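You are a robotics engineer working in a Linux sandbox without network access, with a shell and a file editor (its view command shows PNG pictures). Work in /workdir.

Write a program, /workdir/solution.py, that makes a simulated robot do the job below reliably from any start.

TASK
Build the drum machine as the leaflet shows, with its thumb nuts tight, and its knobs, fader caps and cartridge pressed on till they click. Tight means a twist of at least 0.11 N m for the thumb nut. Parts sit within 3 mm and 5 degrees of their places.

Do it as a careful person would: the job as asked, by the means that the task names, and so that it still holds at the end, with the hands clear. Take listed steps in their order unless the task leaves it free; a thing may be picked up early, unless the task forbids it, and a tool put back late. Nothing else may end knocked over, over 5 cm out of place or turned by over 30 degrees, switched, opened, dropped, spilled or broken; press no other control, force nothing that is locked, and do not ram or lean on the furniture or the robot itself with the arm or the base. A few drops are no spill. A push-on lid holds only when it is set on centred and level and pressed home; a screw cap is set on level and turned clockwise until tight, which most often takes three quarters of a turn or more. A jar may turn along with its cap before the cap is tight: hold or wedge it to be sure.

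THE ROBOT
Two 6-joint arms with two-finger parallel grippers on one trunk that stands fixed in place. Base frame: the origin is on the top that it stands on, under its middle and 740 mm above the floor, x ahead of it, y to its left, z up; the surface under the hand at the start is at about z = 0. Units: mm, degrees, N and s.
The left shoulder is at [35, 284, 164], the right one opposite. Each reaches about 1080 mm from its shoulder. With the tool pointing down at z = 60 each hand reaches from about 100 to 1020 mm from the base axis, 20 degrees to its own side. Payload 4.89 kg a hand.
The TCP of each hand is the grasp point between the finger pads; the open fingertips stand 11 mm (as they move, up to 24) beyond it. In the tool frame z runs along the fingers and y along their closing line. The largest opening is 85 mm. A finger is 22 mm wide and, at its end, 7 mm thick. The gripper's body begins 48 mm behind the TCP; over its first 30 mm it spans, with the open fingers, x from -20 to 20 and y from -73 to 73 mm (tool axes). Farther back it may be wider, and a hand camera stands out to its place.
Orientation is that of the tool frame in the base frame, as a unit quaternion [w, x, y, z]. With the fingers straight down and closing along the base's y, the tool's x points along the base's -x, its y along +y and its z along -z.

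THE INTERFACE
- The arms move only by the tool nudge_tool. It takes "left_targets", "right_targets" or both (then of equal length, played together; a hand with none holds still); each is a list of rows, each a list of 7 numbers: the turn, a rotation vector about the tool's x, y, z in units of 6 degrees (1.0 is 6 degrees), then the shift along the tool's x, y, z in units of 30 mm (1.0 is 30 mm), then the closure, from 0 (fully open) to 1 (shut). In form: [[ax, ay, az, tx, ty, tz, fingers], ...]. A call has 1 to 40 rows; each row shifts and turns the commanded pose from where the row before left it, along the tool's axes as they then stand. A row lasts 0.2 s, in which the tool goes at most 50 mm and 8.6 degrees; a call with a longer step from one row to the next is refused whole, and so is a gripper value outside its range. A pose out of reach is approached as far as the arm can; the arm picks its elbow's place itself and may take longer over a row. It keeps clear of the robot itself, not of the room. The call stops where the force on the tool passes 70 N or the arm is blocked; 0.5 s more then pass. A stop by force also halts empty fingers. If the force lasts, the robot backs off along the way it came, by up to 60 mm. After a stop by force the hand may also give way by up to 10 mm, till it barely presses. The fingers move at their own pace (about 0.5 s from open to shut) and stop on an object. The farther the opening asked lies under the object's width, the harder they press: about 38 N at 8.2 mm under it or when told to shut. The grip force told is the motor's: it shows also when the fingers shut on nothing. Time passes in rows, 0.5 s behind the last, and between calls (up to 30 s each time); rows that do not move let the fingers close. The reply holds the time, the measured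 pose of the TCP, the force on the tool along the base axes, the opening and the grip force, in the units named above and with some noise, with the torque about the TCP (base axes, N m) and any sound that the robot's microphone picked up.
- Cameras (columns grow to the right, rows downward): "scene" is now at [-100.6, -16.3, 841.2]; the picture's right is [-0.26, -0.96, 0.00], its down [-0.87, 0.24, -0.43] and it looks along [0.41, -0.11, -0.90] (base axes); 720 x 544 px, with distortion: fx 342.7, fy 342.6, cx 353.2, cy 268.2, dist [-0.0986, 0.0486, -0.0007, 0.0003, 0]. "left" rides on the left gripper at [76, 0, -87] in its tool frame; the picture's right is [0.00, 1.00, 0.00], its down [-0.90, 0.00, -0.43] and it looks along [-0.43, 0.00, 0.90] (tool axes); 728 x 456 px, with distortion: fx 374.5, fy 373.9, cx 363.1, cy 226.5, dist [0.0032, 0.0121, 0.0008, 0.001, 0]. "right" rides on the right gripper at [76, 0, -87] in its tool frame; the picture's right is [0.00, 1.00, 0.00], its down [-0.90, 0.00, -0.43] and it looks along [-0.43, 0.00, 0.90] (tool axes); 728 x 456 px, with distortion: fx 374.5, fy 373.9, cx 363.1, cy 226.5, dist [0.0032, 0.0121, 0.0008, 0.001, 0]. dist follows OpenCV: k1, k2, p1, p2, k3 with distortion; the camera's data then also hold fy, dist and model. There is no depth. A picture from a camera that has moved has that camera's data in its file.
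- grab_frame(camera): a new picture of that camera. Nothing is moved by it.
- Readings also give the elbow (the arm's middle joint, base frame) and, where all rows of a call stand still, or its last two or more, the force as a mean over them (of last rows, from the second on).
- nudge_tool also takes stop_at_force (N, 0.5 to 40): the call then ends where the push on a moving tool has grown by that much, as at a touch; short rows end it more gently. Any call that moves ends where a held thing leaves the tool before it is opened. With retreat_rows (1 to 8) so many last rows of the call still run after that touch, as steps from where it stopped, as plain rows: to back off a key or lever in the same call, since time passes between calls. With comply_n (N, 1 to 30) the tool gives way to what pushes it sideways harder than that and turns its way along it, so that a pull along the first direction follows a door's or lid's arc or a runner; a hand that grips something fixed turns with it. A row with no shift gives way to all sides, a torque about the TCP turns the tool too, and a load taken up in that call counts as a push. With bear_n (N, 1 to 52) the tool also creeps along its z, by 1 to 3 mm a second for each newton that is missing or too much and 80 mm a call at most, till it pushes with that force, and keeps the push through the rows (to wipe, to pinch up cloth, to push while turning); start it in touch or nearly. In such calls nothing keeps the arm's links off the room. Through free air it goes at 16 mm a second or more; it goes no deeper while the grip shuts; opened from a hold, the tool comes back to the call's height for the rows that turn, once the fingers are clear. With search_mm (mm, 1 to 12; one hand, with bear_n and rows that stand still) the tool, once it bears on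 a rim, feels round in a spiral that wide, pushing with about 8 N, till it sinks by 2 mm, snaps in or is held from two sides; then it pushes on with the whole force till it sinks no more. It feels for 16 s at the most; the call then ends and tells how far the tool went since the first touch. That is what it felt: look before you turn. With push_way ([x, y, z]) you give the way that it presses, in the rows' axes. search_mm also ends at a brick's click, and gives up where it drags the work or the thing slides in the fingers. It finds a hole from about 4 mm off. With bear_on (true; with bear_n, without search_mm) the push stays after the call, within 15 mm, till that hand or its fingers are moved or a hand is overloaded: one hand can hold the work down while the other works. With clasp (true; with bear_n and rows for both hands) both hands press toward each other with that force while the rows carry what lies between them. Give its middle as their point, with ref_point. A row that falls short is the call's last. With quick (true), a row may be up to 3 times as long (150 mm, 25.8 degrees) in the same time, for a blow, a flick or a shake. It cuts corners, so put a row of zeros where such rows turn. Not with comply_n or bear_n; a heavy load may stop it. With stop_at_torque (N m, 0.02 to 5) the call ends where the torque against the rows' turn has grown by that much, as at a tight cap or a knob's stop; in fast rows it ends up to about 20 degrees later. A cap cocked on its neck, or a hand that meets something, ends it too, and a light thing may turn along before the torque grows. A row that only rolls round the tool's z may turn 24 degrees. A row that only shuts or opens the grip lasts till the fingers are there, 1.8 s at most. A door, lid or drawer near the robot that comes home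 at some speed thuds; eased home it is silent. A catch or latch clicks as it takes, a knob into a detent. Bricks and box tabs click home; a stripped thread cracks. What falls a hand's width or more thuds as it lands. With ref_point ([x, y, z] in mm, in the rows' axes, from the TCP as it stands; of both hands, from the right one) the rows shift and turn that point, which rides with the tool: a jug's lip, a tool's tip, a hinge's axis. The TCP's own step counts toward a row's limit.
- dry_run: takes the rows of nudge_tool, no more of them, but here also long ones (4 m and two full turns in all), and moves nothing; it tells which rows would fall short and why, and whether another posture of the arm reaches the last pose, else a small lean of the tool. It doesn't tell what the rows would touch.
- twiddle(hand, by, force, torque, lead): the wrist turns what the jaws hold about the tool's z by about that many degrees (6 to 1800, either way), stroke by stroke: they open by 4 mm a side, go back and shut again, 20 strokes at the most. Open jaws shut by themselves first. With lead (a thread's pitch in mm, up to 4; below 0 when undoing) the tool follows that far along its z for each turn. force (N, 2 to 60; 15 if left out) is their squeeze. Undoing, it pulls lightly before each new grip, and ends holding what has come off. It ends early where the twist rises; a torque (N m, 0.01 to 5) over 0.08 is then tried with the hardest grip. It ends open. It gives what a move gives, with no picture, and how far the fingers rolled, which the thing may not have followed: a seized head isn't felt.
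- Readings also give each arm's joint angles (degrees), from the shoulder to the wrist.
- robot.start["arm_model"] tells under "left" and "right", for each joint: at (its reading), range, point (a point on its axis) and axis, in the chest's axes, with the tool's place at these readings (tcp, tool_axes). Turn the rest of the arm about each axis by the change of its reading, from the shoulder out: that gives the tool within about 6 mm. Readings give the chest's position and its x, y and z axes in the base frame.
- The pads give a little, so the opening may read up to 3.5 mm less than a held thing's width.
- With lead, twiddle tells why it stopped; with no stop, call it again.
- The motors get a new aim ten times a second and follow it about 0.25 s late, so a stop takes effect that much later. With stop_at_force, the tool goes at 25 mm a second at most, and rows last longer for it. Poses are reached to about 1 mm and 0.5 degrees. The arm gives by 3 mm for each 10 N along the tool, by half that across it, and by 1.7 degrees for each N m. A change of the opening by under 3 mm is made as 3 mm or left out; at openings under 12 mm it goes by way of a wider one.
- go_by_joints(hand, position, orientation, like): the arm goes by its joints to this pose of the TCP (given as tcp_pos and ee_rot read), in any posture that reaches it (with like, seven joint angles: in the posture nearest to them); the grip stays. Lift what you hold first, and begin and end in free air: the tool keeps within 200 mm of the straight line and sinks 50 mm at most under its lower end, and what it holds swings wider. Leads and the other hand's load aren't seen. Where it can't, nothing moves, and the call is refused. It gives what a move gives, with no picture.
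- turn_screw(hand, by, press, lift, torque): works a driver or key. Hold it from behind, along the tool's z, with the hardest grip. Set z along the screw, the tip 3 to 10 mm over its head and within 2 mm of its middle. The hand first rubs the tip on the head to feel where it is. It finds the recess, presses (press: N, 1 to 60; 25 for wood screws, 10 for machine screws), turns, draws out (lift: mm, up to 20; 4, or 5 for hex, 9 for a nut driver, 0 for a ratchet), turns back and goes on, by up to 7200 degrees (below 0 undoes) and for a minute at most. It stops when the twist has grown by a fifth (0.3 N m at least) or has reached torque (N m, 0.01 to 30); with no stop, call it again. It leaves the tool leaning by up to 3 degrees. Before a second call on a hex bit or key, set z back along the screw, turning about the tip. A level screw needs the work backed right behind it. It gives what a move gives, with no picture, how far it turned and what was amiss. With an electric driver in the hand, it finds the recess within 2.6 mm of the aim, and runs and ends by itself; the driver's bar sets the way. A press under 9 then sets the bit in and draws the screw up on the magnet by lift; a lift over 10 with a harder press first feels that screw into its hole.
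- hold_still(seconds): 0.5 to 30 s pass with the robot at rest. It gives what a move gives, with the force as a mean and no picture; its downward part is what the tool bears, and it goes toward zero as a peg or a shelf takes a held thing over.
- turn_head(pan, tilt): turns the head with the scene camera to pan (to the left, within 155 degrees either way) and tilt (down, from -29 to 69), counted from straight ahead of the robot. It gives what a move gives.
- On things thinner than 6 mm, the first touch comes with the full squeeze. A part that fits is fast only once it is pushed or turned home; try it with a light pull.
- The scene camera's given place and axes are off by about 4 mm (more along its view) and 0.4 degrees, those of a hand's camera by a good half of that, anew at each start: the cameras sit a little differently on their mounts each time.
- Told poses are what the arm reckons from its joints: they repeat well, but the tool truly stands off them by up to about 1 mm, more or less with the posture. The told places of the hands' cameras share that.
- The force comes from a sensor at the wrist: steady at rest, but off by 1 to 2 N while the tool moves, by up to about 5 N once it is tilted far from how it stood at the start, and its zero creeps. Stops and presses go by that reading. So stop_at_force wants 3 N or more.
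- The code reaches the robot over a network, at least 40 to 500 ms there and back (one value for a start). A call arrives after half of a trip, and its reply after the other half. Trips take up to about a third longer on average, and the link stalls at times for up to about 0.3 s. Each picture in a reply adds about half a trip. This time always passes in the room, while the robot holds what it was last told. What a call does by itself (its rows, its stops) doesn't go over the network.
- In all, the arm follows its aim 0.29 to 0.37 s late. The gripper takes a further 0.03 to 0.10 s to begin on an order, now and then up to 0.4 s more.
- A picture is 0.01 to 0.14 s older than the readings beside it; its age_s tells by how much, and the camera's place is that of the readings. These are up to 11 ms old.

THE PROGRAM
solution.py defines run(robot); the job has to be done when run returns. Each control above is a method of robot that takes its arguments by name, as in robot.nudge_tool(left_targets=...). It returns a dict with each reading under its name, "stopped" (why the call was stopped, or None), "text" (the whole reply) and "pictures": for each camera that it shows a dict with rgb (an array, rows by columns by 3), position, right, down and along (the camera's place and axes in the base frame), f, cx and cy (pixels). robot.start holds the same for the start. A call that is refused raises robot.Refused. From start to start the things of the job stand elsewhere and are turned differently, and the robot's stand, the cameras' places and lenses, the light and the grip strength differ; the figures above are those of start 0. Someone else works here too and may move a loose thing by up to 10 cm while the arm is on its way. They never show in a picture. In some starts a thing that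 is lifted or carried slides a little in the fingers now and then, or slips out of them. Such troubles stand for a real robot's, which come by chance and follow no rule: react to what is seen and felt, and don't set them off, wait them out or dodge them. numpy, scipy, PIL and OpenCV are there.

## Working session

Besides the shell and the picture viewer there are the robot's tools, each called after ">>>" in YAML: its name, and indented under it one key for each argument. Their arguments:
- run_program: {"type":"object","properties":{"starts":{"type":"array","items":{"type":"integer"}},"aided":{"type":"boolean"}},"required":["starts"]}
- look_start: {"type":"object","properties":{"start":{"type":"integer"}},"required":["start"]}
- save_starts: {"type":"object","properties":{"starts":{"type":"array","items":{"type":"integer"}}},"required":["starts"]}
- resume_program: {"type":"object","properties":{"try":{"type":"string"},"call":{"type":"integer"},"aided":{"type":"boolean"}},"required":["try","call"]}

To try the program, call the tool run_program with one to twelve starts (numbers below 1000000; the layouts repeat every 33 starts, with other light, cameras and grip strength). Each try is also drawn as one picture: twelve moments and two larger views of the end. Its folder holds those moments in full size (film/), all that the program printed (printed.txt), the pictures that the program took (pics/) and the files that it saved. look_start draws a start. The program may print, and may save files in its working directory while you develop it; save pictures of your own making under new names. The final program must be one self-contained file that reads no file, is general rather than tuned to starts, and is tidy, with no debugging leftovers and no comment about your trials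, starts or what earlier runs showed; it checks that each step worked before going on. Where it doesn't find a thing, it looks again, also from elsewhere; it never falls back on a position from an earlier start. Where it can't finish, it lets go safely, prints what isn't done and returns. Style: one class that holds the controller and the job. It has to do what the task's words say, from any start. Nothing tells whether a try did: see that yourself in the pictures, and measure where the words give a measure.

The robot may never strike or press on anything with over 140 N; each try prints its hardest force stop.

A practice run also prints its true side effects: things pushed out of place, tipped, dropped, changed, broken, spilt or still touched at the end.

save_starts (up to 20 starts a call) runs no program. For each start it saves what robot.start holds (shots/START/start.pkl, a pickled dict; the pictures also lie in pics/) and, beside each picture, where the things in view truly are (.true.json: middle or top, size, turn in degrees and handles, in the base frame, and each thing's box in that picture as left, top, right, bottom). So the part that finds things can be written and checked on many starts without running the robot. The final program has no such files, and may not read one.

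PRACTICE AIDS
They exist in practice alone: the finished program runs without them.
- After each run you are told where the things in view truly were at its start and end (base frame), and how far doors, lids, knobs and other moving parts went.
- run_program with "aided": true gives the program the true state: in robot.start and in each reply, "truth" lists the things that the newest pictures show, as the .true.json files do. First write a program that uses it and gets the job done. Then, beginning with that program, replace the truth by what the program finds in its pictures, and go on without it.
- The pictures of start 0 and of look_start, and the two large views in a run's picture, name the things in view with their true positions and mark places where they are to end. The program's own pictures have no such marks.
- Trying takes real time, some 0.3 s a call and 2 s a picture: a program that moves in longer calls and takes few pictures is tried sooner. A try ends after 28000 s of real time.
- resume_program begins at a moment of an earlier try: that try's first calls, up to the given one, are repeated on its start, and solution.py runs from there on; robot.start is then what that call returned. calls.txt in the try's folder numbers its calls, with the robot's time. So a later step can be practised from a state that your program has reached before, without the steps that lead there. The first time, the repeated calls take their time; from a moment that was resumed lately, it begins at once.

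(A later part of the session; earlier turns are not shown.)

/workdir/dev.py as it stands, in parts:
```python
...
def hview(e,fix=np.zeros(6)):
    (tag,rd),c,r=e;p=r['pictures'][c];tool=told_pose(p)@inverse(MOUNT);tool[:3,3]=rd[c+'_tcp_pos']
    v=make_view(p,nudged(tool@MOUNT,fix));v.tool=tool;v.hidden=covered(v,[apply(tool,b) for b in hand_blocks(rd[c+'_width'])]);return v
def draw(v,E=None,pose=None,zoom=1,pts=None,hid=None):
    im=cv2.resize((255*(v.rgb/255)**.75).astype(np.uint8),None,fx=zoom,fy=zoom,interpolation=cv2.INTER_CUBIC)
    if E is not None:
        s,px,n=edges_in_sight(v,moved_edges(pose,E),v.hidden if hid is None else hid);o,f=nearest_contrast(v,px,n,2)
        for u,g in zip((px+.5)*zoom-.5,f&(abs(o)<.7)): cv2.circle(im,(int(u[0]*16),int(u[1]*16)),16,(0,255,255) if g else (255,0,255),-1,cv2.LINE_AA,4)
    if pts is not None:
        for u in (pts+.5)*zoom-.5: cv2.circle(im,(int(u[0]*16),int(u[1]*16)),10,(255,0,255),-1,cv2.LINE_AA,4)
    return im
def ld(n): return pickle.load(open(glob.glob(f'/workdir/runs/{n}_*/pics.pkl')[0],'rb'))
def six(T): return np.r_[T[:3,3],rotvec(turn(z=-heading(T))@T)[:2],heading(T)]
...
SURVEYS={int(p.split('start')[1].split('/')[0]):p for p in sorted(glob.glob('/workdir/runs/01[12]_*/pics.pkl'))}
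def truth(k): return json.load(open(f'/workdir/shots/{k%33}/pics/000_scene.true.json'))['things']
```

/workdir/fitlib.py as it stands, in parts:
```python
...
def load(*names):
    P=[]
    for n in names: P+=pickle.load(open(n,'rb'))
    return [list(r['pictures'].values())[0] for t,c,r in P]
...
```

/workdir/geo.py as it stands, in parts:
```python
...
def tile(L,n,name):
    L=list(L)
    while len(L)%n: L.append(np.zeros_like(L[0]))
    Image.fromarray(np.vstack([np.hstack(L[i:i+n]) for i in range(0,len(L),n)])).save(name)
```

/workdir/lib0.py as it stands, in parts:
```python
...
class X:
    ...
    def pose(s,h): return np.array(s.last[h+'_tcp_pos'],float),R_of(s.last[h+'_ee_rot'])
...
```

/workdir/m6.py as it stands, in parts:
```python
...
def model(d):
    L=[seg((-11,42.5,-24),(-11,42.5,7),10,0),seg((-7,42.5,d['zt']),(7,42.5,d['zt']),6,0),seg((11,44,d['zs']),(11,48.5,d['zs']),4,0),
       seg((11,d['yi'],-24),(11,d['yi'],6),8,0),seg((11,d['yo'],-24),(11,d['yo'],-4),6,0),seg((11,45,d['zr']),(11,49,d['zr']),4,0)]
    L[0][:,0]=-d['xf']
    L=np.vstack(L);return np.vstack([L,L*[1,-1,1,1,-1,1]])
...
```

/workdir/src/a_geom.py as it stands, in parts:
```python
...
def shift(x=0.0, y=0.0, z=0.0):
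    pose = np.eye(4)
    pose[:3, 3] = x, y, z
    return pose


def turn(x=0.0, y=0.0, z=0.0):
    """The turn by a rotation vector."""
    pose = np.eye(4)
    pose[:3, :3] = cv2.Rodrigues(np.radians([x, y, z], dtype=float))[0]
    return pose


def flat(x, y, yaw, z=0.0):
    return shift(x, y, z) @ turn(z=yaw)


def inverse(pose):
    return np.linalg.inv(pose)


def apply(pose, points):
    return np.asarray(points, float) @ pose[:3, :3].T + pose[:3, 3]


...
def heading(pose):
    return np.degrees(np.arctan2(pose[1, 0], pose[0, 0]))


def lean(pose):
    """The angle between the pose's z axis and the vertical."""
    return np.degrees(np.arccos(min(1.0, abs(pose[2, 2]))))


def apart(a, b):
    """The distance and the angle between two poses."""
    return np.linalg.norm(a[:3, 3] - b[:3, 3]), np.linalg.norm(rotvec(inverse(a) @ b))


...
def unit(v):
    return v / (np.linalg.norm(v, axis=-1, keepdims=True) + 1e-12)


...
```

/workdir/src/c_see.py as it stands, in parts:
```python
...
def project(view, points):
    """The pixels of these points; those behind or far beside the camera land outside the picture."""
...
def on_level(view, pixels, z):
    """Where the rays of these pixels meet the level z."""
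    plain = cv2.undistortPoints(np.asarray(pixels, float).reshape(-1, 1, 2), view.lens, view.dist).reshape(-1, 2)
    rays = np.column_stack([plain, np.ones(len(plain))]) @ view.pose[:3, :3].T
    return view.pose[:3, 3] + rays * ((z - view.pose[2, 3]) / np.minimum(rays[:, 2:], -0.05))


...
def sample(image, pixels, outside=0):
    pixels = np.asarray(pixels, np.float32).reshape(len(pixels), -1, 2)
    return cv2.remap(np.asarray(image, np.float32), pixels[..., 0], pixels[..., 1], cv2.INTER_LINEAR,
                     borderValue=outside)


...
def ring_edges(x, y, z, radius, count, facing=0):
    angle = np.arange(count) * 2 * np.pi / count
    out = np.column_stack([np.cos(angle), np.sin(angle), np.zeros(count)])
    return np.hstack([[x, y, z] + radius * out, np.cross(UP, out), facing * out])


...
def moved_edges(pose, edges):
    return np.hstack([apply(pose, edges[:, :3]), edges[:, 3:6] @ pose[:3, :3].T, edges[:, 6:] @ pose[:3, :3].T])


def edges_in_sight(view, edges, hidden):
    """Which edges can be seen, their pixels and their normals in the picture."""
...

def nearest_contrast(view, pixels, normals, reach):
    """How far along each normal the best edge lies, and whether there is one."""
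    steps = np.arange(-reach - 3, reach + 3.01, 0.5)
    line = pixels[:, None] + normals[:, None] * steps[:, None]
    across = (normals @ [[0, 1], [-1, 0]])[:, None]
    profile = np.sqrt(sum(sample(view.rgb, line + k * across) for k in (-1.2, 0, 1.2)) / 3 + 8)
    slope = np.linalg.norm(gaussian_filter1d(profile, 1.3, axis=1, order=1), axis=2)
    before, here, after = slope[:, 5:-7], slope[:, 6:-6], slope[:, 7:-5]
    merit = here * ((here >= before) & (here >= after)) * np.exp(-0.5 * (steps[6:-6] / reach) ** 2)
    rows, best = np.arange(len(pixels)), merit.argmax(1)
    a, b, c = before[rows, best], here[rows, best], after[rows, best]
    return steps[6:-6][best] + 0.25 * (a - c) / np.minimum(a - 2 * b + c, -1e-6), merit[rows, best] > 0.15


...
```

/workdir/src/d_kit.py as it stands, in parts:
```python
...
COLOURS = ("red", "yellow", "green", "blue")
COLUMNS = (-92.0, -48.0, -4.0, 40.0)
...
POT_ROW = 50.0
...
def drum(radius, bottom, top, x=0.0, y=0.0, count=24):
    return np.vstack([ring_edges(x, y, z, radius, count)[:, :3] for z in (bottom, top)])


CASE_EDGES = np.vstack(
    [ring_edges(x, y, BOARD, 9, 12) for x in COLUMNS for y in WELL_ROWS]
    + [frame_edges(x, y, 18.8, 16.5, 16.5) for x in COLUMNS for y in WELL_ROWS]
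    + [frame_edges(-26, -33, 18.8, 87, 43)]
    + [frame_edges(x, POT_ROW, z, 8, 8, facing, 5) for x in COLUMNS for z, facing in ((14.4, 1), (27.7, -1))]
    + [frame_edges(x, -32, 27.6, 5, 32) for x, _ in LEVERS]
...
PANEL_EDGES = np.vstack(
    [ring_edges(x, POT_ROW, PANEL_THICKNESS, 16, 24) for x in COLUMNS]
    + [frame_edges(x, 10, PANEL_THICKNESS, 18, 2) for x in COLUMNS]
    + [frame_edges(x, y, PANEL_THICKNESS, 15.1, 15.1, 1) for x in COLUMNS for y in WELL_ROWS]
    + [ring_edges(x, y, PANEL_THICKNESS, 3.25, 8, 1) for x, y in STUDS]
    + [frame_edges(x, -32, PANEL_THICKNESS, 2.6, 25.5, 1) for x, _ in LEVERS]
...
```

View /workdir/view/a.png

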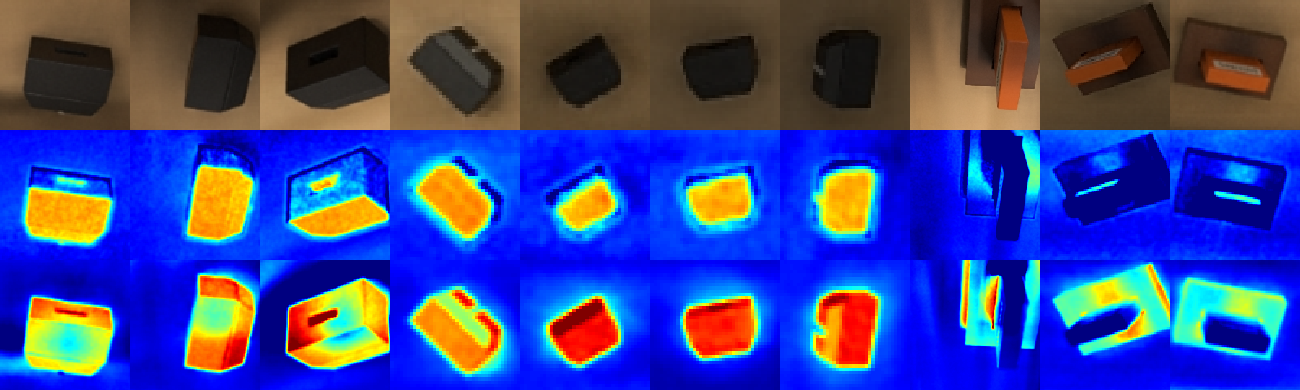

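```bash
cd /workdir && python3 - <<'EOF'
s=open('src/c_see.py').read()
a=s.index('def nearest_contrast');
s=s[:a]+'''def nearest_contrast(image, pixels, normals, reach):
    """How far along each normal the best edge lies, and whether there is one. In a one-channel image only falls count."""
    steps = np.arange(-reach - 3, reach + 3.01, 0.5)
    line = pixels[:, None] + normals[:, None] * steps[:, None]
    across = (normals @ [[0, 1], [-1, 0]])[:, None]
    profile = sum(sample(image, line + k * across) for k in (-1.2, 0, 1.2)) / 3
    if image.ndim == 2:
        slope = -5 * gaussian_filter1d(profile, 1.3, axis=1, order=1)
    else:
        slope = np.linalg.norm(gaussian_filter1d(np.sqrt(profile + 8), 1.3, axis=1, order=1), axis=2)
    before, here, after = slope[:, 5:-7], slope[:, 6:-6], slope[:, 7:-5]
    merit = here * ((here >= before) & (here >= after)) * np.exp(-0.5 * (steps[6:-6] / reach) ** 2)
    rows, best = np.arange(len(pixels)), merit.argmax(1)
    a, b, c = before[rows, best], here[rows, best], after[rows, best]
    return steps[6:-6][best] + 0.25 * (a - c) / np.minimum(a - 2 * b + c, -1e-6), merit[rows, best] > 0.15


def nudged(pose, change):
    return pose @ shift(*change[:3]) @ turn(*change[3:6])


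def outline(view, blocks, pose):
    """The edges of the silhouette of a body of convex blocks, with their normals outward."""
    pixels = [project(view, apply(pose, block)).astype(np.float32) for block in blocks]
    hulls = [cv2.convexHull(corners, clockwise=False, returnPoints=False)[:, 0] for corners in pixels]
    rows = []
    for index, (block, corners, hull) in enumerate(zip(blocks, pixels, hulls)):
        others = [pixels[k][hulls[k]] for k in range(len(blocks)) if k != index]
        for a, b in zip(hull, np.roll(hull, -1)):
            count = min(int(np.linalg.norm(corners[b] - corners[a]) / 3) + 1, 30)
            for t in (np.arange(count) + 0.5) / count:
                spot = corners[a] + t * (corners[b] - corners[a])
                if all(cv2.pointPolygonTest(other, spot.tolist(), False) < 0 for other in others):
                    rows.append([*(block[a] + t * (block[b] - block[a])), *unit(block[b] - block[a]), 0, 0, 0])
    return np.array(rows).reshape(-1, 9)


def fit_edges(view, model, pose, spread, reaches=(8, 5, 3, 2, 2), hidden=None, paint=None):
    """Moves a model, within about spread (mm and degrees along its axes), till its edges lie on the picture's.

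    The model is an array of edges or, with a paint (a map of one colour), a list of blocks whose outline is used.
    Gives the pose, and the share and the count of the edges in sight that were met."""
    hidden = view.hidden if hidden is None else hidden
    change = np.zeros(7)
    prior = np.diag(1 / np.square([*spread, 1e-3 if paint is None else 0.2]))
    fit = SimpleNamespace(pose=pose, share=0.0, count=0)
    for reach in reaches:
        now = nudged(pose, change)
        edges = model if paint is None else outline(view, model, now)
        seen, pixels, normals = edges_in_sight(view, moved_edges(now, edges), hidden)
        if seen.sum() < 10:
            return SimpleNamespace(pose=pose, share=0.0, count=0)
        offsets, found = nearest_contrast(view.rgb if paint is None else paint, pixels, normals, reach)
        offsets -= change[6]
        slopes = [((project(view, apply(nudged(pose, change[:6] + 0.01 * axis), edges[seen, :3])) - pixels)
                   * normals).sum(1) / 0.01 for axis in np.eye(6)]
        slopes, step = np.column_stack(slopes + [np.ones(len(pixels))]), np.zeros(7)
        for scale in (0.6, 0.4, 0.3, 0.25, 0.25, 0.25):
            weights = found / (1 + ((offsets - slopes @ step) / (scale * reach)) ** 2) ** 2
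            step = np.linalg.solve(slopes.T @ (slopes * weights[:, None]) + prior,
                                   slopes.T @ (weights * offsets) - prior @ change)
        change = change + step
        good = found & (np.abs(offsets - slopes @ step) < 0.8)
        fit = SimpleNamespace(pose=nudged(pose, change), share=good.mean(), count=good.sum())
    return fit


# ---------------------------------------------------------------- colours
# A tint is log(red / green) and log(blue / green), less the table's, so that light and cast drop out.

TINTS = {"red": (0.88, 0.17), "yellow": (0.05, -0.8), "green": (-0.9, -0.29), "blue": (-0.6, 0.8),
         "orange": (0.53, -0.69), "white": (-0.17, 0.28)}


def weigh_colours(view, wood=None):
    """Adds the maps of tint, light and bare table to a view. Gives the table's tint, sought near wood."""
    logs = np.log(cv2.GaussianBlur(view.rgb, (0, 0), 0.7) + 6)
    tint, light = logs[..., ::2] - logs[..., 1:2], logs.max(2)
    some = tint[::4, ::4][~view.hidden[::4, ::4]]
    if wood is None:
        counts, red, blue = np.histogram2d(*some.T, bins=20, range=[[-0.1, 0.5], [-0.75, -0.15]])
        row, column = np.unravel_index(cv2.GaussianBlur(counts, (3, 3), 0).argmax(), counts.shape)
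        wood = np.array([red[row], blue[column]]) + 0.015
    for _ in range(3):
        near = some[np.linalg.norm(some - wood, axis=1) < 0.07]
        wood = np.median(near, 0) if len(near) > 1000 else wood
    view.tint = (tint - wood).astype(np.float32)
    woody = (np.linalg.norm(cv2.blur(view.tint, (3, 3)), axis=2) < 0.13) & ~view.hidden
    usual = np.median(light[woody]) if woody.sum() > 5000 else np.median(light)
    weights = (woody & (light > usual - 0.7)).astype(np.float32)
    view.light = light - (cv2.blur(light * weights, (91, 91)) + 0.02 * usual) / (cv2.blur(weights, (91, 91)) + 0.02)
    view.table = woody & (view.light > -0.6)
    view.paints = {}
    return wood


def paint_of(view, colour):
    """A map that is about 1 on this colour and about 0 on the table."""
    if colour not in view.paints:
        aim = np.array(TINTS["white" if colour == "black" else colour], np.float32)
        along, beside = view.tint @ aim / (aim @ aim), np.abs(view.tint @ (aim[::-1] * [1, -1])) / (aim @ aim)
        if colour == "black":
            paint = np.minimum(0.6 * -view.light + 0.35 * np.clip(along, 0, 1), 0.3 - 1.5 * view.light)
            paint -= 3 * np.maximum(np.linalg.norm(view.tint, axis=2) - 0.5, 0)
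        else:
            paint = along - beside
        if colour == "yellow":
            paint = np.maximum(paint, np.minimum(2 * view.light - 0.5, 1.5 - 5 * view.tint[..., 1]))
        view.paints[colour] = np.clip(paint, 0, 1.2).astype(np.float32)
    return view.paints[colour]


def blobs(view, colour):
    """The patches of one colour: their middle, hull, area and how much of their border is bare table."""
    mask = cv2.morphologyEx(((paint_of(view, colour) > 0.42) & ~view.hidden).astype(np.uint8), cv2.MORPH_OPEN,
                            np.ones((3, 3), np.uint8))
    found = []
    for contour in cv2.findContours(mask, cv2.RETR_EXTERNAL, cv2.CHAIN_APPROX_NONE)[0]:
        hull = cv2.convexHull(contour)
        moments = cv2.moments(hull)
        if not 50 < moments["m00"] < 40000:
            continue
        middle = np.array([moments["m10"], moments["m01"]]) / moments["m00"]
        rim = contour[:, 0] + 5 * unit(contour[:, 0] - middle)
        found.append(SimpleNamespace(middle=middle, hull=hull[:, 0].astype(float), area=moments["m00"],
                                     bare=sample(view.table, rim).mean(), cut=sample(view.hidden, rim, 1).mean()))
    return found
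'''
open('src/c_see.py','w').write(s)
EOF
cat >> src/d_kit.py <<'EOF'

# Each part as convex blocks about its own axis, and the ways in which it can rest.
SHAPES = {"pad": [block(16, 16, 0, 5), np.vstack([block(14, 14, 5, 28.8), block(12.8, 12.8, 5, 30)])],
          "knob": [drum(10.5, 0, 2), np.vstack([drum(9.4, 2, 3), drum(8.8, 17, 18)])],
          "nut": [drum(10, 6, 15), drum(6, 0, 6)],
          "cap": [np.vstack([block(12, 7, 0, 11), block(9, 5.75, 11, 17)])],
          "cartridge": [block(20, 5, 0, 45)]}
STANDING = np.eye(4)
CAP_LYING = shift(y=8, z=7) @ turn(x=90)
IN_HOLDER = shift(z=5)
AS_LAID_OUT = {"pad": [STANDING], "knob": [STANDING], "nut": [STANDING], "cap": [CAP_LYING, STANDING],
               "cartridge": [IN_HOLDER]}
YAW_PERIOD = {"pad": 90, "knob": 1, "nut": 1, "cap": 360, "cartridge": 180}
KINDS_OF = {"red": ("pad", "knob"), "yellow": ("pad", "knob", "nut"), "green": ("pad", "knob"),
            "blue": ("pad", "knob"), "black": ("cap",), "orange": ("cartridge",)}
COMPASS = ring_edges(0, 0, 0, 1, 20)[:, :2]


# ---------------------------------------------------------------- finding things in a view

def find_unit(view, edges, height):
    """The case or the panel, from two of its four coloured marks at this height; or None."""
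    marks = []
    for x, colour in zip(COLUMNS, COLOURS):
        for blob in blobs(view, colour):
            spot = on_level(view, blob.middle, height)[0]
            width = np.ptp(on_level(view, blob.hull, height)[:, :2] @ COMPASS.T, axis=0)
            if blob.bare < 0.5 and 10 < width.min() and width.max() < 44:
                marks.append((x, spot))
    best = None
    for (x, spot), (other_x, other) in itertools.combinations(marks, 2):
        way = other - spot
        if x == other_x or abs(np.linalg.norm(way) - (other_x - x)) > 6:
            continue
        guess = flat(*spot[:2], np.degrees(np.arctan2(way[1], way[0]))) @ shift(-x, -POT_ROW)
        if best is not None and apart(guess, best.pose)[0] < 15 and apart(guess, best.pose)[1] < 8:
            continue
        fit = fit_edges(view, edges, guess, [5, 5, 1.5, 0.2, 0.2, 3], (9, 6, 4, 3, 2, 2))
        if fit.share > 0.6 and fit.count > (120 if best is None else best.count):
            best = fit
    return best


def visible_blocks(kind, rest):
    blocks = [apply(rest, piece) for piece in SHAPES[kind]]
    return [np.maximum(piece, [-99, -99, 16]) for piece in blocks] if rest is IN_HOLDER else blocks


def match_part(view, blob, kind, colour, rest, floor=0.0):
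    """The pose in which a part of this kind, resting so, explains the blob best; or None."""
    blocks = visible_blocks(kind, rest)
    corners = np.vstack(blocks)
    spot = on_level(view, blob.middle, floor + corners[:, 2].min() + np.ptp(corners[:, 2]) / 2)[0]
    scale = view.lens[0, 0] / np.linalg.norm(spot - view.pose[:3, 3])
    period = YAW_PERIOD[kind] if lean(rest) < 30 else 360
    guesses = [flat(*spot[:2], yaw, floor) for yaw in range(0, period, 10)]
    misses = ((blob.hull @ COMPASS.T).max(0) + 0.5
              - (project(view, [apply(guess, corners) for guess in guesses]) @ COMPASS.T).max(1))
    slides = misses @ COMPASS / 10
    errors = np.sqrt(np.mean((misses - slides @ COMPASS.T) ** 2, axis=1))
    best = None
    for index in range(len(guesses)):
        if errors[index] > min(errors[index - 1], errors[(index + 1) % len(errors)], 1.0 + 1.6 * scale):
            continue
        here, there = on_level(view, [blob.middle, blob.middle + slides[index]], spot[2])
        fit = fit_edges(view, blocks, shift(*(there - here)) @ guesses[index], [3, 3, 0.01, 0.01, 0.01, 10],
                        (4, 3, 2, 2), paint=paint_of(view, colour))
        merit = fit.share - 0.15 * errors[index] / (1 + scale)
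        if fit.share > 0.5 and (best is None or merit > best.merit):
            best = SimpleNamespace(kind=kind, colour=colour, pose=fit.pose @ rest, merit=merit, scale=scale)
    return best


def has_bore(view, pose):
    """Whether the middle of this part's top is much darker than the ring around it."""
    middle = sample(view.light, project(view, apply(pose, ring_edges(0, 0, 15, 1, 6)[:, :3]))).mean()
    return middle < np.median(sample(view.light, project(view, apply(pose, ring_edges(0, 0, 15, 6, 12)[:, :3])))) - 0.3


def find_parts(view):
    """The loose parts that stand or lie on the bare table in a view."""
    parts = []
    for colour, kinds in KINDS_OF.items():
        for blob in blobs(view, colour):
            if blob.cut > 0.1 or (blob.bare < 0.35 and colour != "orange"):
                continue
            matches = [match_part(view, blob, kind, colour, rest) for kind in kinds for rest in AS_LAID_OUT[kind]]
            matches = [match for match in matches if match is not None]
            if any(match.kind == "nut" and has_bore(view, match.pose) for match in matches):
                matches = [match for match in matches if match.kind == "nut"]
            else:
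                matches = [match for match in matches if match.kind != "nut"]
            if matches:
                parts.append(max(matches, key=lambda match: match.merit))
    return parts
EOF
sed -i 's/nearest_contrast(v,px/nearest_contrast(v.rgb,px/g' dev.py
cat > t5.py <<'EOF'
from dev import *
for k,p in SURVEYS.items():
    T=truth(k);wood={};found=[];t0=time.time();U=''
    for i,e in enumerate(pickle.load(open(p,'rb'))):
        v=hview(e);wood[e[1]]=weigh_colours(v,wood.get(e[1]))
        for n,E,z in (('C',CASE_EDGES,24),('P',PANEL_EDGES,3)):
            f=find_unit(v,E,z)
            if f: U+=' %s%d(%.0f %.0f %.0f|%.2f)'%(n,i,*six(f.pose)[[0,1,5]],f.share)
        found+=[(i,q) for q in find_parts(v)]
    print(k,'%.1fs'%(time.time()-t0),U)
    G=[]
    for i,q in found:
        for g in G:
            if np.linalg.norm(g[0].pose[:2,3]-q.pose[:2,3])<22: g.append(q);break
        else: G.append([q])
    miss=[t['name'] for t in T if t['size'][0]<100 and not any(np.linalg.norm(g[0].pose[:2,3]-t['centre'][:2])<8 and all(q.kind in t['name'] for q in g) for g in G)]
    print('   miss',miss,'n',len(G),'extra',['%s%s(%.0f %.0f %s)'%(g[0].colour[0],'/'.join({q.kind for q in g}),*g[0].pose[:2,3],' '.join('%.2f%s'%(q.merit,'L%.0f'%heading(q.pose) if lean(q.pose)>30 else '') for q in g)) for g in G if not any(np.linalg.norm(g[0].pose[:2,3]-t['centre'][:2])<8 for t in T)])
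EOF
python3 t5.py
```

```text
0 1.8s  P0(349 -506 124|0.99) P1(351 -506 124|0.98) C2(236 -182 -23|0.98) P2(349 -507 124|0.98) C4(234 -183 -23|0.97)
   miss ['red pad', 'yellow pad', 'green pad', 'blue pad', 'blue pad', 'thumb nut'] n 12 extra ['bcap(382 -6 0.48 0.51)', 'ocartridge(463 -206 0.67 0.72)', 'bknob(488 -22 0.48)', 'bcap(536 241 0.67)']
12 2.5s  C0(311 -419 -93|0.92) P1(191 -781 -155|1.00)
   miss ['green pad', 'blue pad', 'blue pad', 'thumb nut', 'thumb nut', 'thumb nut', 'red knob'] n 15 extra ['bpad(308 13 0.44 0.40)', 'bcap(461 -327 0.59)', 'bcap(460 -589 0.63 0.87L-92)', 'ocartridge(458 -419 0.48)', 'bknob(148 -356 0.52)', 'bcap(598 344 0.88L89)', 'bcap(597 253 0.76L89)']
10 2.6s  P1(275 -516 77|0.97) C2(262 -148 -90|0.94) P2(274 -512 77|0.99) C4(261 -152 -90|0.99)
   miss ['red pad', 'red pad', 'yellow pad', 'green pad', 'green pad', 'blue pad', 'blue pad', 'thumb nut', 'thumb nut'] n 7 extra ['bcap(401 -180 0.72 0.57)', 'bcap(442 137 0.45L-14)']
19 2.6s  P0(322 -427 -13|0.95) C2(194 -162 8|0.80) P2(320 -427 -13|1.00) C4(192 -165 8|0.99)
   miss ['green pad', 'green pad', 'blue pad', 'blue pad', 'thumb nut'] n 12 extra ['bcap(542 140 0.48)', 'bcap(161 42 0.55 0.69)', 'ypad(93 280 0.43)']
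24 2.6s  C0(324 -126 -89|0.89) P0(339 -492 -121|1.00) P1(335 -493 -121|0.98) C3(322 -126 -89|0.88)
   miss ['red pad', 'red pad', 'green pad', 'green pad', 'blue pad', 'blue pad', 'thumb nut'] n 10 extra ['bcap(478 39 0.47 0.59)', 'ocartridge(455 -191 0.49 0.59)', 'bcap(310 195 0.63L-152 0.58L-147)']
27 2.8s  C0(312 -100 -90|0.94) P0(302 -492 -21|1.00) P2(305 -492 -21|1.00) C3(314 -100 -90|0.82) C4(310 -100 -90|0.95)
   miss ['red pad', 'red pad', 'yellow pad', 'green pad', 'green pad', 'blue pad', 'blue pad', 'thumb nut', 'thumb nut', 'thumb nut', 'red knob', 'green knob'] n 7 extra ['bcap(458 25 0.65L-113 0.62)', 'ocartridge(463 -209 0.79 0.58)', 'bknob(333 117 0.49 0.46)', 'bcap(402 114 0.56L-14)', 'ynut(172 285 0.51)']
31 2.1s  C0(330 -193 -92|0.91) P0(305 -573 177|0.95) P1(304 -575 177|0.99) C3(329 -194 -92|0.97)
   miss ['blue pad', 'blue pad', 'thumb nut', 'thumb nut', 'thumb nut', 'red knob'] n 13 extra ['gknob(192 -118 0.39)', 'bcap(157 12 0.58 0.65)', 'bcap(232 -440 0.68)', 'bcap(603 589 0.44L47)', 'bcap(609 491 0.51)']
5 2.7s  C0(322 -300 -91|0.88) P1(315 -656 -7|0.95)
   miss ['red pad', 'green pad', 'green pad', 'blue pad', 'blue pad', 'thumb nut', 'thumb nut'] n 13 extra ['bcap(196 -339 0.58)', 'bcap(288 2 0.59 0.81L-124)', 'bcap(607 463 0.52)', 'bcap(600 373 0.75L91)', 'bcap(451 216 0.46L161)', 'gknob(237 75 0.42)']
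```

```bash
cd /workdir && cat > t6.py <<'EOF'
from dev import *
e=pickle.load(open(SURVEYS[10],'rb'))[3];v=hview(e);weigh_colours(v);L=[]
for colour,kinds in KINDS_OF.items():
    for b in blobs(v,colour):
        if b.bare<.2 or b.cut>.1: continue
        print(colour,b.middle,b.area,round(b.bare,2),[(k,m and round(m.merit,2)) for k in kinds for r in AS_LAID_OUT[k] for m in [match_part(v,b,k,colour,r)]])
        c=b.middle.astype(int);s=np.s_[max(0,c[1]-30):c[1]+30,max(0,c[0]-30):c[0]+30]
        L.append(np.vstack([cv2.resize(x,(120,120),interpolation=cv2.INTER_NEAREST) for x in (v.rgb[s].astype(np.uint8),np.dstack([(paint_of(v,colour)[s]*200).astype(np.uint8)]*3))]))
tile(L,11,'view/a.png')
T=flat(457,193,42);E=moved_edges(T,outline(v,SHAPES['pad'],T));s,px,n=edges_in_sight(v,E,v.hidden);print(((px-px.mean(0))*n).sum(1))
EOF
python3 t6.py
```

```text
red [412.76 178.19] 862.0 1.0 [('pad', None), ('knob', None)]
red [163.95 111.48] 367.5 1.0 [('pad', None), ('knob', np.float64(0.52))]
yellow [136.14 148.21] 399.5 1.0 [('pad', None), ('knob', np.float64(0.51)), ('nut', np.float64(0.41))]
yellow [212.37 108.51] 274.0 1.0 [('pad', None), ('knob', None), ('nut', None)]
yellow [323.74  73.21] 303.5 1.0 [('pad', None), ('knob', np.float64(0.97)), ('nut', np.float64(0.97))]
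blue [214.41 164.38] 1021.5 1.0 [('pad', None), ('knob', None)]
blue [280.09 121.81] 284.5 1.0 [('pad', None), ('knob', None)]
black [691.99 249.45] 315.5 0.54 [('cap', None), ('cap', None)]
black [354.98 161.27] 327.5 1.0 [('cap', np.float64(0.45)), ('cap', None)]
black [ 23.52 137.88] 472.0 0.63 [('cap', None), ('cap', None)]
black [ 73.17 124.52] 523.0 1.0 [('cap', None), ('cap', np.float64(0.57))]
black [647.28 112.18] 3795.5 0.45 [('cap', None), ('cap', None)]
black [586.9   34.58] 546.5 0.72 [('cap', None), ('cap', None)]
black [321.25  19.72] 85.5 0.56 [('cap', None), ('cap', None)]
black [135.58  52.82] 11544.5 0.34 [('cap', None), ('cap', None)]
orange [140.76 146.72] 94.0 0.52 [('cartridge', None)]
orange [567.59 105.38] 301.0 0.4 [('cartridge', None)]
[11.13 13.14 13.14 19.34 16.53 16.53 16.53 16.53 16.53 16.53 16.53 16.53 16.53 16.53 15.28 15.28 15.28 15.28 15.28 15.28 15.28 15.28 15.28 17.25
 16.8  16.8  16.8  16.8  16.8  16.8  16.8  16.8  16.8  14.75 14.75 14.75 14.75 14.75 14.75 14.75 14.75 14.75 16.84 15.22 15.22]
```

```bash
cd /workdir && cat >> t6.py <<'EOF'
b=[b for b in blobs(v,'red') if b.area>800][0]
sp=on_level(v,b.middle,15)[0];print(sp)
for yaw in (42,):
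    f=fit_edges(v,SHAPES['pad'],flat(*sp[:2],yaw),[3,3,.01,.01,.01,10],(4,3,2,2),paint=paint_of(v,'red'));print(six(f.pose),f.share,f.count)
    E=moved_edges(f.pose,outline(v,SHAPES['pad'],f.pose));s,px,n=edges_in_sight(v,E,v.hidden);print(nearest_contrast(paint_of(v,'red'),px,n,4))
EOF
python3 t6.py | tail -9
```

```text
[11.13 13.14 13.14 19.34 16.53 16.53 16.53 16.53 16.53 16.53 16.53 16.53 16.53 16.53 15.28 15.28 15.28 15.28 15.28 15.28 15.28 15.28 15.28 17.25
 16.8  16.8  16.8  16.8  16.8  16.8  16.8  16.8  16.8  14.75 14.75 14.75 14.75 14.75 14.75 14.75 14.75 14.75 16.84 15.22 15.22]
[455.96 195.36  15.  ]
[458.26 196.     0.    -0.     0.    38.67] 0.5454545454545454 24
(array([-1.44, -0.14, -0.53, -1.39, -0.7 , -0.58, -0.7 , -0.57, -0.38, -0.16,  0.09,  0.04, -0.  ,  0.05, -1.1 , -1.08, -0.81, -0.63, -0.47, -0.4 ,
       -0.08, -0.02, -0.44, -1.76, -2.71, -2.58, -2.47, -2.35, -2.24, -2.05, -2.09, -2.18, -2.64, -2.09, -1.76, -1.37, -1.23, -1.13, -0.92, -0.82,
       -0.57, -0.32, -0.34, -0.51]), array([ True,  True,  True,  True,  True,  True,  True,  True,  True,  True,  True,  True,  True,  True,  True,  True,  True,  True,  True,  True,
        True,  True,  True,  True,  True,  True,  True,  True,  True,  True,  True,  True,  True,  True,  True,  True,  True,  True,  True,  True,
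        True,  True,  True,  True]))
```

View /workdir/view/a.png

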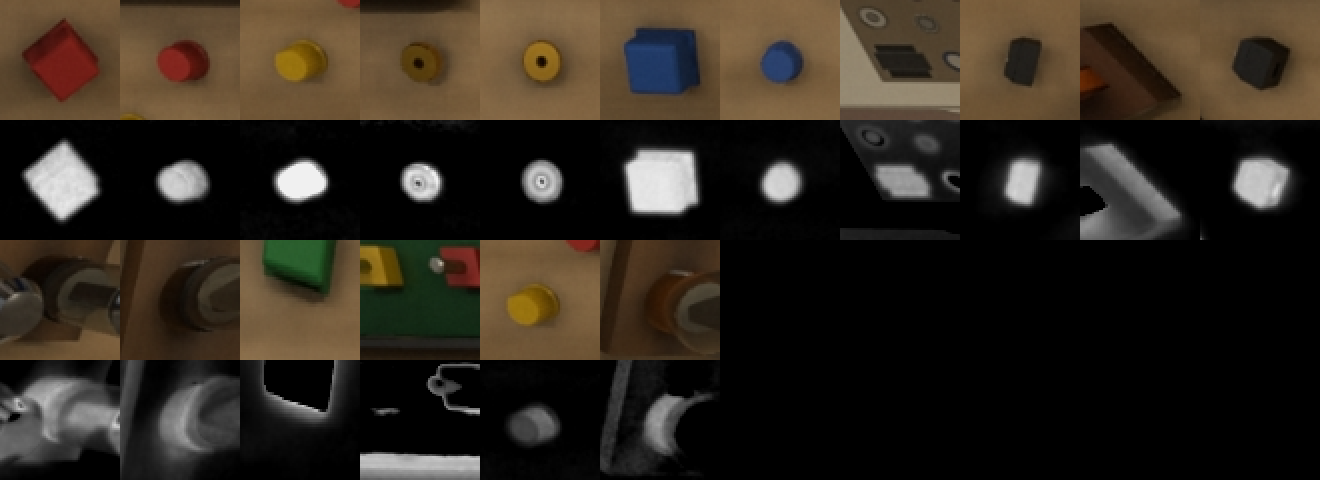

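```bash
cd /workdir && python3 - <<'EOF'
s=open('src/c_see.py').read()
s=s.replace("1e-3 if paint is None else 0.2]","1e-3 if paint is None else 0.4]").replace("offsets -= change[6]","offsets -= change[6] - (0 if paint is None else 0.6)")
open('src/c_see.py','w').write(s)
s=open('src/d_kit.py').read()
s=s.replace("""    misses = ((blob.hull @ COMPASS.T).max(0) + 0.5
""","""    misses = ((blob.hull @ COMPASS.T).max(0) + 1.2
""")
open('src/d_kit.py','w').write(s)
EOF
python3 t5.py | grep miss; python3 t6.py | head -11
```

```text
   miss ['yellow pad'] n 18 extra ['bknob(489 -23 0.97 0.98)', 'bcap(387 -12 0.96L-138 0.96L-138)', 'ocartridge(463 -206 0.71 0.68)', 'bcap(529 237 0.94L124)', 'gknob(176 254 0.85)']
   miss [] n 20 extra ['gknob(586 -16 0.97 0.97)', 'bcap(453 -329 0.90L101)', 'bcap(468 -589 0.92L-89 0.96L-89)', 'bknob(147 -356 0.94)', 'bcap(598 344 0.78L89)', 'bcap(605 254 0.69)']
   miss ['blue pad'] n 19 extra ['bknob(397 42 0.86 0.97)', 'bcap(405 -173 0.94L-31 0.96L-34)', 'ocartridge(429 -266 0.42)', 'bcap(544 551 0.46L51)', 'bcap(441 138 0.92L-14)', 'gknob(288 225 0.75)']
   miss [] n 19 extra ['bcap(543 141 0.82)', 'ocartridge(456 -245 0.58)', 'bknob(41 128 0.56)', 'bcap(153 43 0.73L82 0.88L82)', 'ypad(94 280 0.85)']
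   miss ['red pad'] n 18 extra ['bknob(500 83 0.97 0.98)', 'bcap(483 45 0.95L-37 0.94L-39)', 'gknob(50 116 0.98)', 'bcap(310 195 0.96L-152 0.96L-151)', 'ocartridge(450 -190 0.51)']
   miss [] n 19 extra ['bcap(458 27 0.95L-110 0.96L-113)', 'ocartridge(463 -209 0.78 0.55)', 'bknob(333 120 0.97 0.98 0.98)', 'bcap(401 114 0.96L-16)', 'ynut(171 286 0.97)']
   miss [] n 20 extra ['gknob(192 -117 0.53 0.81)', 'bknob(90 126 0.77)', 'bcap(150 17 0.96L55 0.97L55)', 'bcap(225 -445 0.95L127)', 'bcap(616 578 0.47L-135)', 'bcap(601 493 0.57L85)']
   miss [] n 22 extra ['gknob(236 78 0.78 0.91)', 'bknob(192 -27 0.59 0.97)', 'bcap(205 -338 0.75L-85)', 'bcap(295 -3 0.95L-127 0.96L-128)', 'bcap(600 465 0.58L86)', 'bcap(616 372 0.73L-93)', 'bcap(453 216 0.41L160)', 'bcap(279 211 0.43L120)']
red [412.76 178.19] 862.0 1.0 [('pad', np.float64(0.83)), ('knob', None)]
red [163.95 111.48] 367.5 1.0 [('pad', None), ('knob', np.float64(0.98))]
yellow [136.14 148.21] 399.5 1.0 [('pad', None), ('knob', np.float64(0.84)), ('nut', np.float64(0.5))]
yellow [212.37 108.51] 274.0 1.0 [('pad', None), ('knob', np.float64(0.53)), ('nut', np.float64(0.65))]
yellow [323.74  73.21] 303.5 1.0 [('pad', None), ('knob', np.float64(0.96)), ('nut', np.float64(0.96))]
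blue [214.41 164.38] 1021.5 1.0 [('pad', np.float64(0.91)), ('knob', None)]
blue [280.09 121.81] 284.5 1.0 [('pad', None), ('knob', np.float64(0.97))]
black [691.99 249.45] 315.5 0.54 [('cap', np.float64(0.46)), ('cap', None)]
black [354.98 161.27] 327.5 1.0 [('cap', np.float64(0.92)), ('cap', np.float64(0.61))]
black [ 23.52 137.88] 472.0 0.63 [('cap', None), ('cap', None)]
black [ 73.17 124.52] 523.0 1.0 [('cap', np.float64(0.96)), ('cap', np.float64(0.64))]
```

```bash
cd /workdir && cat > t6.py <<'EOF'
from dev import *
L=[]
V=[hview(pickle.load(open(p,'rb'))[0]) for p in SURVEYS.values()]+[hview(ld('005')[i],np.array([-0.11,1.08,-2.83,0.06,-0.3,0.35])) for i in (24,25,26)]
for v in V:
    weigh_colours(v);B=[b for b in blobs(v,'orange') if 420<on_level(v,b.middle,40)[0,0]<500 and on_level(v,b.middle,40)[0,1]<-150]
    if not B: print('none');continue
    b=max(B,key=lambda b:b.area);m=match_part(v,b,'cartridge','orange',IN_HOLDER);r=int(b.area**.5*1.4)
    c=b.middle.astype(int);s=np.s_[max(0,c[1]-r):c[1]+r,max(0,c[0]-r):c[0]+r]
    im=draw(v,zoom=3,pts=None if m is None else project(v,apply(m.pose@inverse(IN_HOLDER),outline(v,visible_blocks('cartridge',IN_HOLDER),m.pose@inverse(IN_HOLDER))[:,:3])))[max(0,c[1]-r)*3:(c[1]+r)*3,max(0,c[0]-r)*3:(c[0]+r)*3]
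    L.append(np.vstack([cv2.resize(x,(200,200)) for x in (im,np.dstack([(paint_of(v,'orange')[s]*200).astype(np.uint8)]*3))]))
tile(L,6,'view/a.png')
EOF
python3 t6.py
```

```text
(no output)
```

View /workdir/view/a.png

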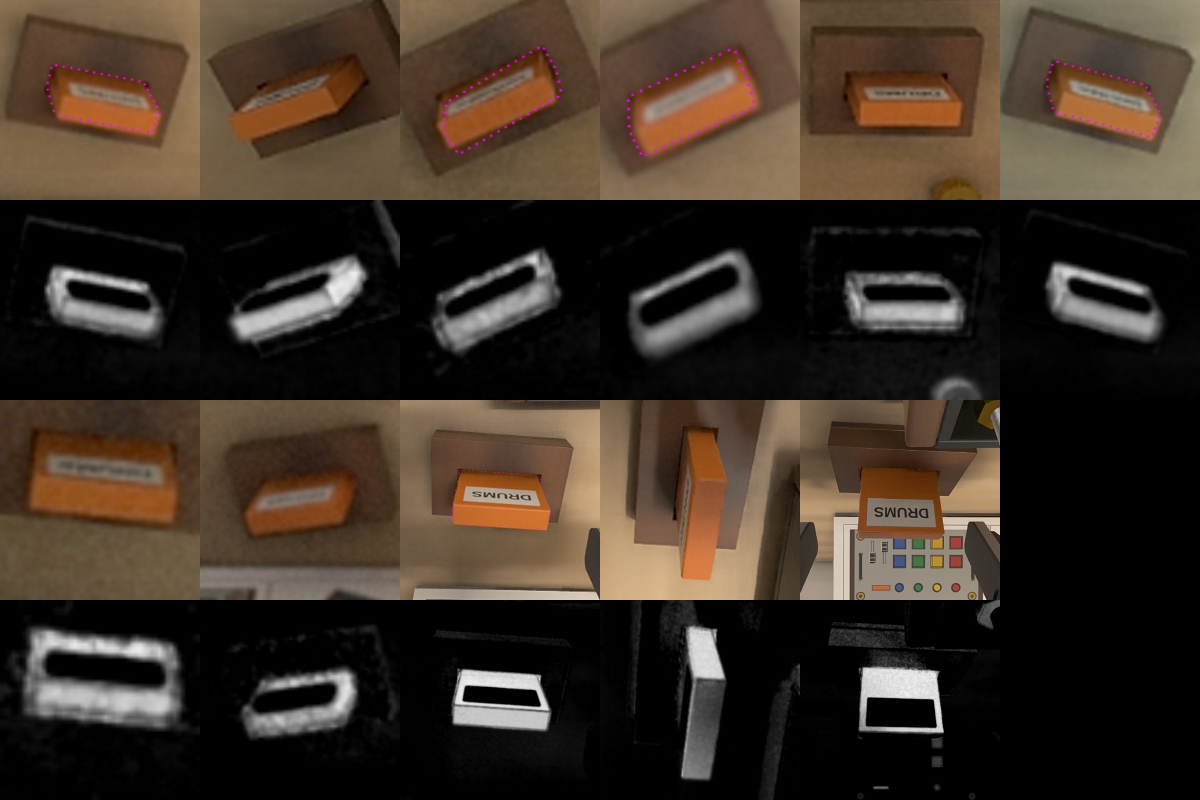

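```bash
cd /workdir && python3 - <<'EOF'
s=open('src/c_see.py').read()
s=s.replace("""        view.paints[colour] = np.clip(paint, 0, 1.2).astype(np.float32)
""","""        paint = np.clip(paint, 0, 1.2).astype(np.float32)
        if colour == "orange":
            whole = np.zeros_like(paint)
            for contour in cv2.findContours((paint > 0.55).astype(np.uint8), cv2.RETR_EXTERNAL, cv2.CHAIN_APPROX_NONE)[0]:
                cv2.fillConvexPoly(whole, cv2.convexHull(contour), 0.8)
            paint = np.maximum(paint, whole)
        view.paints[colour] = paint
""")
open('src/c_see.py','w').write(s)
EOF
cat >> dev.py <<'EOF'
def refine_sil(model,d0,views,pose,colour,spread=[1,1,.4,.01,.01,3],pr=.2,reaches=(6,4,3,2,2),lean_=0.01):
    keys=list(d0);nk=len(keys);x=np.r_[list(d0.values()),-.6,np.zeros(6),np.zeros(6*len(views))].astype(float);x0=x.copy()
    PO=lambda x,i:nudged(nudged(pose,x[nk+1:nk+7]),x[nk+7+6*i:nk+13+6*i])
    for reach in reaches:
        B=model(dict(zip(keys,x)));obs=[]
        D=[np.vstack(model(dict(zip(keys,x[:nk]+1e-3*e))))-np.vstack(B) for e in np.eye(nk)];A=np.vstack(B)
        for i,v in enumerate(views):
            E=outline(v,B,PO(x,i));s,px,n=edges_in_sight(v,moved_edges(PO(x,i),E),v.hidden);o,f=nearest_contrast(paint_of(v,colour),px,n,reach)
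            E=E[s][f];rel=A[None]-E[:,None,:3];al=(rel*E[:,None,3:6]).sum(2);on=np.linalg.norm(rel-al[...,None]*E[:,None,3:6],axis=2)<1e-5
            ia=np.where(on&(al<0),al,-1e9).argmax(1);ib=np.where(on&(al>=0),al,1e9).argmin(1);r=np.arange(len(E));t=(-al[r,ia]/(al[r,ib]-al[r,ia]))[:,None]
            obs.append((ia,ib,t,(px+n*o[:,None])[f],n[f]))
        def g(x):
            A=np.vstack(model(dict(zip(keys,x))))
            return np.concatenate([((project(v,apply(PO(x,i),A[ia]*(1-t)+A[ib]*t))-q)*n).sum(1)+x[nk] for i,(v,(ia,ib,t,q,n)) in enumerate(zip(views,obs))]+[(x-x0)[:nk]*(pr if reach<5 else 9),(x-x0)[nk:nk+7]/[.3,9,9,.01,lean_,.01,20],x[nk+7:]/np.tile(spread,len(views))])
        r=g(x);J=np.stack([(g(x+1e-4*e)-r)/1e-4 for e in np.eye(len(x))],1)
        for k in range(6):
            r=g(x);w=1/(1+(r/(reach*.3))**2);w[-len(x):]=1;x=x-np.linalg.solve(J.T@(J*w[:,None]),J.T@(w*r))
    print({k:round(float(v),2) for k,v in zip(keys,x)},x[nk:nk+7],np.median(abs(r)).round(2),x[nk+7:].reshape(-1,6)[:,2])
    out=[]
    for i,v in enumerate(views):
        B=model(dict(zip(keys,x)));px=project(v,apply(PO(x,i),outline(v,B,PO(x,i))[:,:3]));c=px.mean(0).astype(int);r=int(abs(px-c).max()+6)
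        out.append(cv2.resize(draw(v,zoom=3,pts=px)[max(0,c[1]-r)*3:(c[1]+r)*3,max(0,c[0]-r)*3:(c[0]+r)*3],(200,200),interpolation=cv2.INTER_AREA))
    return out
EOF
cat > t6.py <<'EOF'
from dev import *
P=ld('005');fl=np.array([-.3,.55,-1.5,-.17,-.16,.08]);fr=np.array([-0.11,1.08,-2.83,0.06,-0.3,0.35])
def V(ix):
    o=[hview(P[i],fl if P[i][1]=='left' else fr) for i in ix];[weigh_colours(v) for v in o];return o
L=[]
L+=refine_sil(lambda d:[block(d['f'],d['f'],0,d['hf']),np.vstack([block(d['b'],d['b'],d['hf'],d['s']),block(d['t'],d['t'],6,30)])],dict(f=16,hf=5,b=14,s=28.8,t=12.8),V([35,36,37]),flat(377,152,-50),'yellow')
L+=refine_sil(lambda d:[drum(d['r'],d['z'],15),drum(d['c'],0,5)],dict(r=10,z=6,c=6),V([38,39,40]),flat(219,174,0),'yellow')
L+=refine_sil(lambda d:[drum(d['f'],0,d['hf']),np.vstack([drum(d['b'],2,3),drum(d['t'],17,18)])],dict(f=10.5,hf=2,b=9.4,t=8.8),V([41,42,43]),flat(438,180,0),'green')
v=V([44,45,46]);m=[p for p in find_parts(v[0]) if p.kind=='cap'][0]
L+=refine_sil(lambda d:[apply(shift(y=8,z=d['w'])@turn(x=90),np.vstack([block(d['l'],d['w'],0,d['s']),block(d['tl'],d['tw'],11.1,d['h'])]))],dict(l=12,w=7,s=11,tl=9,tw=5.75,h=17),v,m.pose@inverse(CAP_LYING),'black')
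L+=refine_sil(lambda d:[block(d['l'],d['w'],d['z'],d['h'])],dict(l=20,w=5,z=16,h=50),V([24,25,26]),flat(457,-260,-92),'orange',lean_=5)
tile(L,6,'view/a.png')
EOF
python3 t6.py
```

```text
{'f': 16.09, 'hf': 5.56, 'b': 13.95, 's': 26.92, 't': 12.54} [-0.5   0.56  1.24  0.    0.   -0.   -0.09] 0.16 [ 0.1  -0.36  0.77]Traceback (most recent call last):
  File "/workdir/t6.py", line 7, in <module>
    L+=refine_sil(lambda d:[drum(d['r'],d['z'],15),drum(d['c'],0,5)],dict(r=10,z=6,c=6),V([38,39,40]),flat(219,174,0),'yellow')
       ~~~~~~~~~~^^^^^^^^^^^^^^^^^^^^^^^^^^^^^^^^^^^^^^^^^^^^^^^^^^^^^^^^^^^^^^^^^^^^^^^^^^^^^^^^^^^^^^^^^^^^^^^^^^^^^^^^^^^^^^
  File "/workdir/dev.py", line 43, in refine_sil
    E=outline(v,B,PO(x,i));s,px,n=edges_in_sight(v,moved_edges(PO(x,i),E),v.hidden);o,f=nearest_contrast(paint_of(v,colour),px,n,reach)
                                                                                        ~~~~~~~~~~~~~~~~^^^^^^^^^^^^^^^^^^^^^^^^^^^^^^^
  File "/workdir/src/c_see.py", line 97, in nearest_contrast
    profile = sum(sample(image, line + k * across) for k in (-1.2, 0, 1.2)) / 3
              ~~~^^^^^^^^^^^^^^^^^^^^^^^^^^^^^^^^^^^^^^^^^^^^^^^^^^^^^^^^^^
  File "/workdir/src/c_see.py", line 97, in <genexpr>
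    profile = sum(sample(image, line + k * across) for k in (-1.2, 0, 1.2)) / 3
                  ~~~~~~^^^^^^^^^^^^^^^^^^^^^^^^^^
  File "/workdir/src/c_see.py", line 51, in sample
    pixels = np.asarray(pixels, np.float32).reshape(len(pixels), -1, 2)
ValueError: cannot reshape array of size 0 into shape (0,newaxis,2)
```

View /workdir/view/a.png

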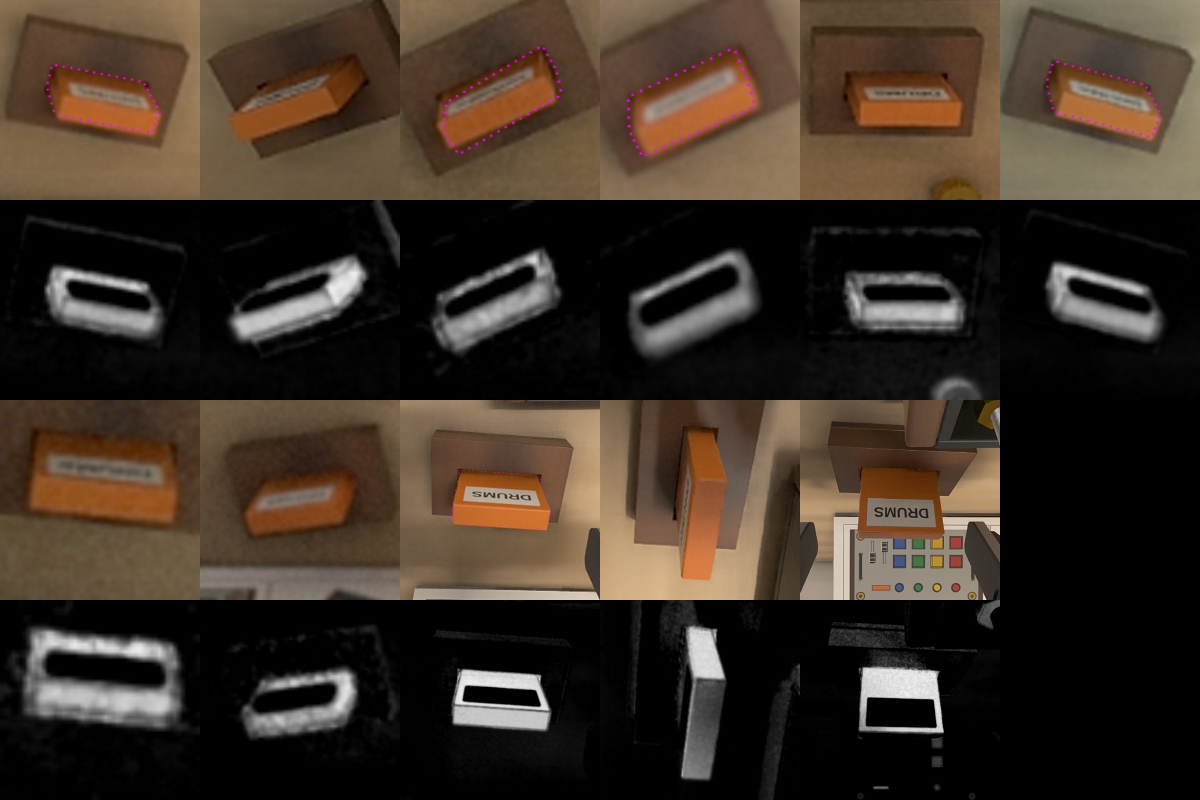

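```bash
cd /workdir && sed -i 's/V(\[38,39,40\])/V([39,40])/' t6.py && python3 t6.py 2>&1 | tail -8 | cut -c1-200
```

```text
{'f': 16.09, 'hf': 5.56, 'b': 13.95, 's': 26.92, 't': 12.54} [-0.5   0.56  1.24  0.    0.   -0.   -0.09] 0.16 [ 0.1  -0.36  0.77]
{'r': 9.72, 'z': 7.06, 'c': 5.45} [-0.6   0.68  0.6  -0.   -0.   -0.    1.41] 0.2 [ 0.01 -0.01]
{'f': 10.55, 'hf': 2.35, 'b': 9.55, 't': 8.59} [-0.96  1.33 -0.03 -0.   -0.    0.    1.69] 0.21 [ 0.12 -0.14 -0.47]
{'l': 12.07, 'w': 6.93, 's': 10.38, 'tl': 8.98, 'tw': 5.99, 'h': 16.61} [-0.64 -0.   -0.47 -0.   -0.   -0.    0.02] 0.1 [ 0.14 -0.16 -0.01]
{'l': 19.88, 'w': 4.84, 'z': 16.08, 'h': 50.0} [-0.6  -0.36  0.54  0.   -0.92 -0.   -2.57] 0.03 [0. 0. 0.]
```

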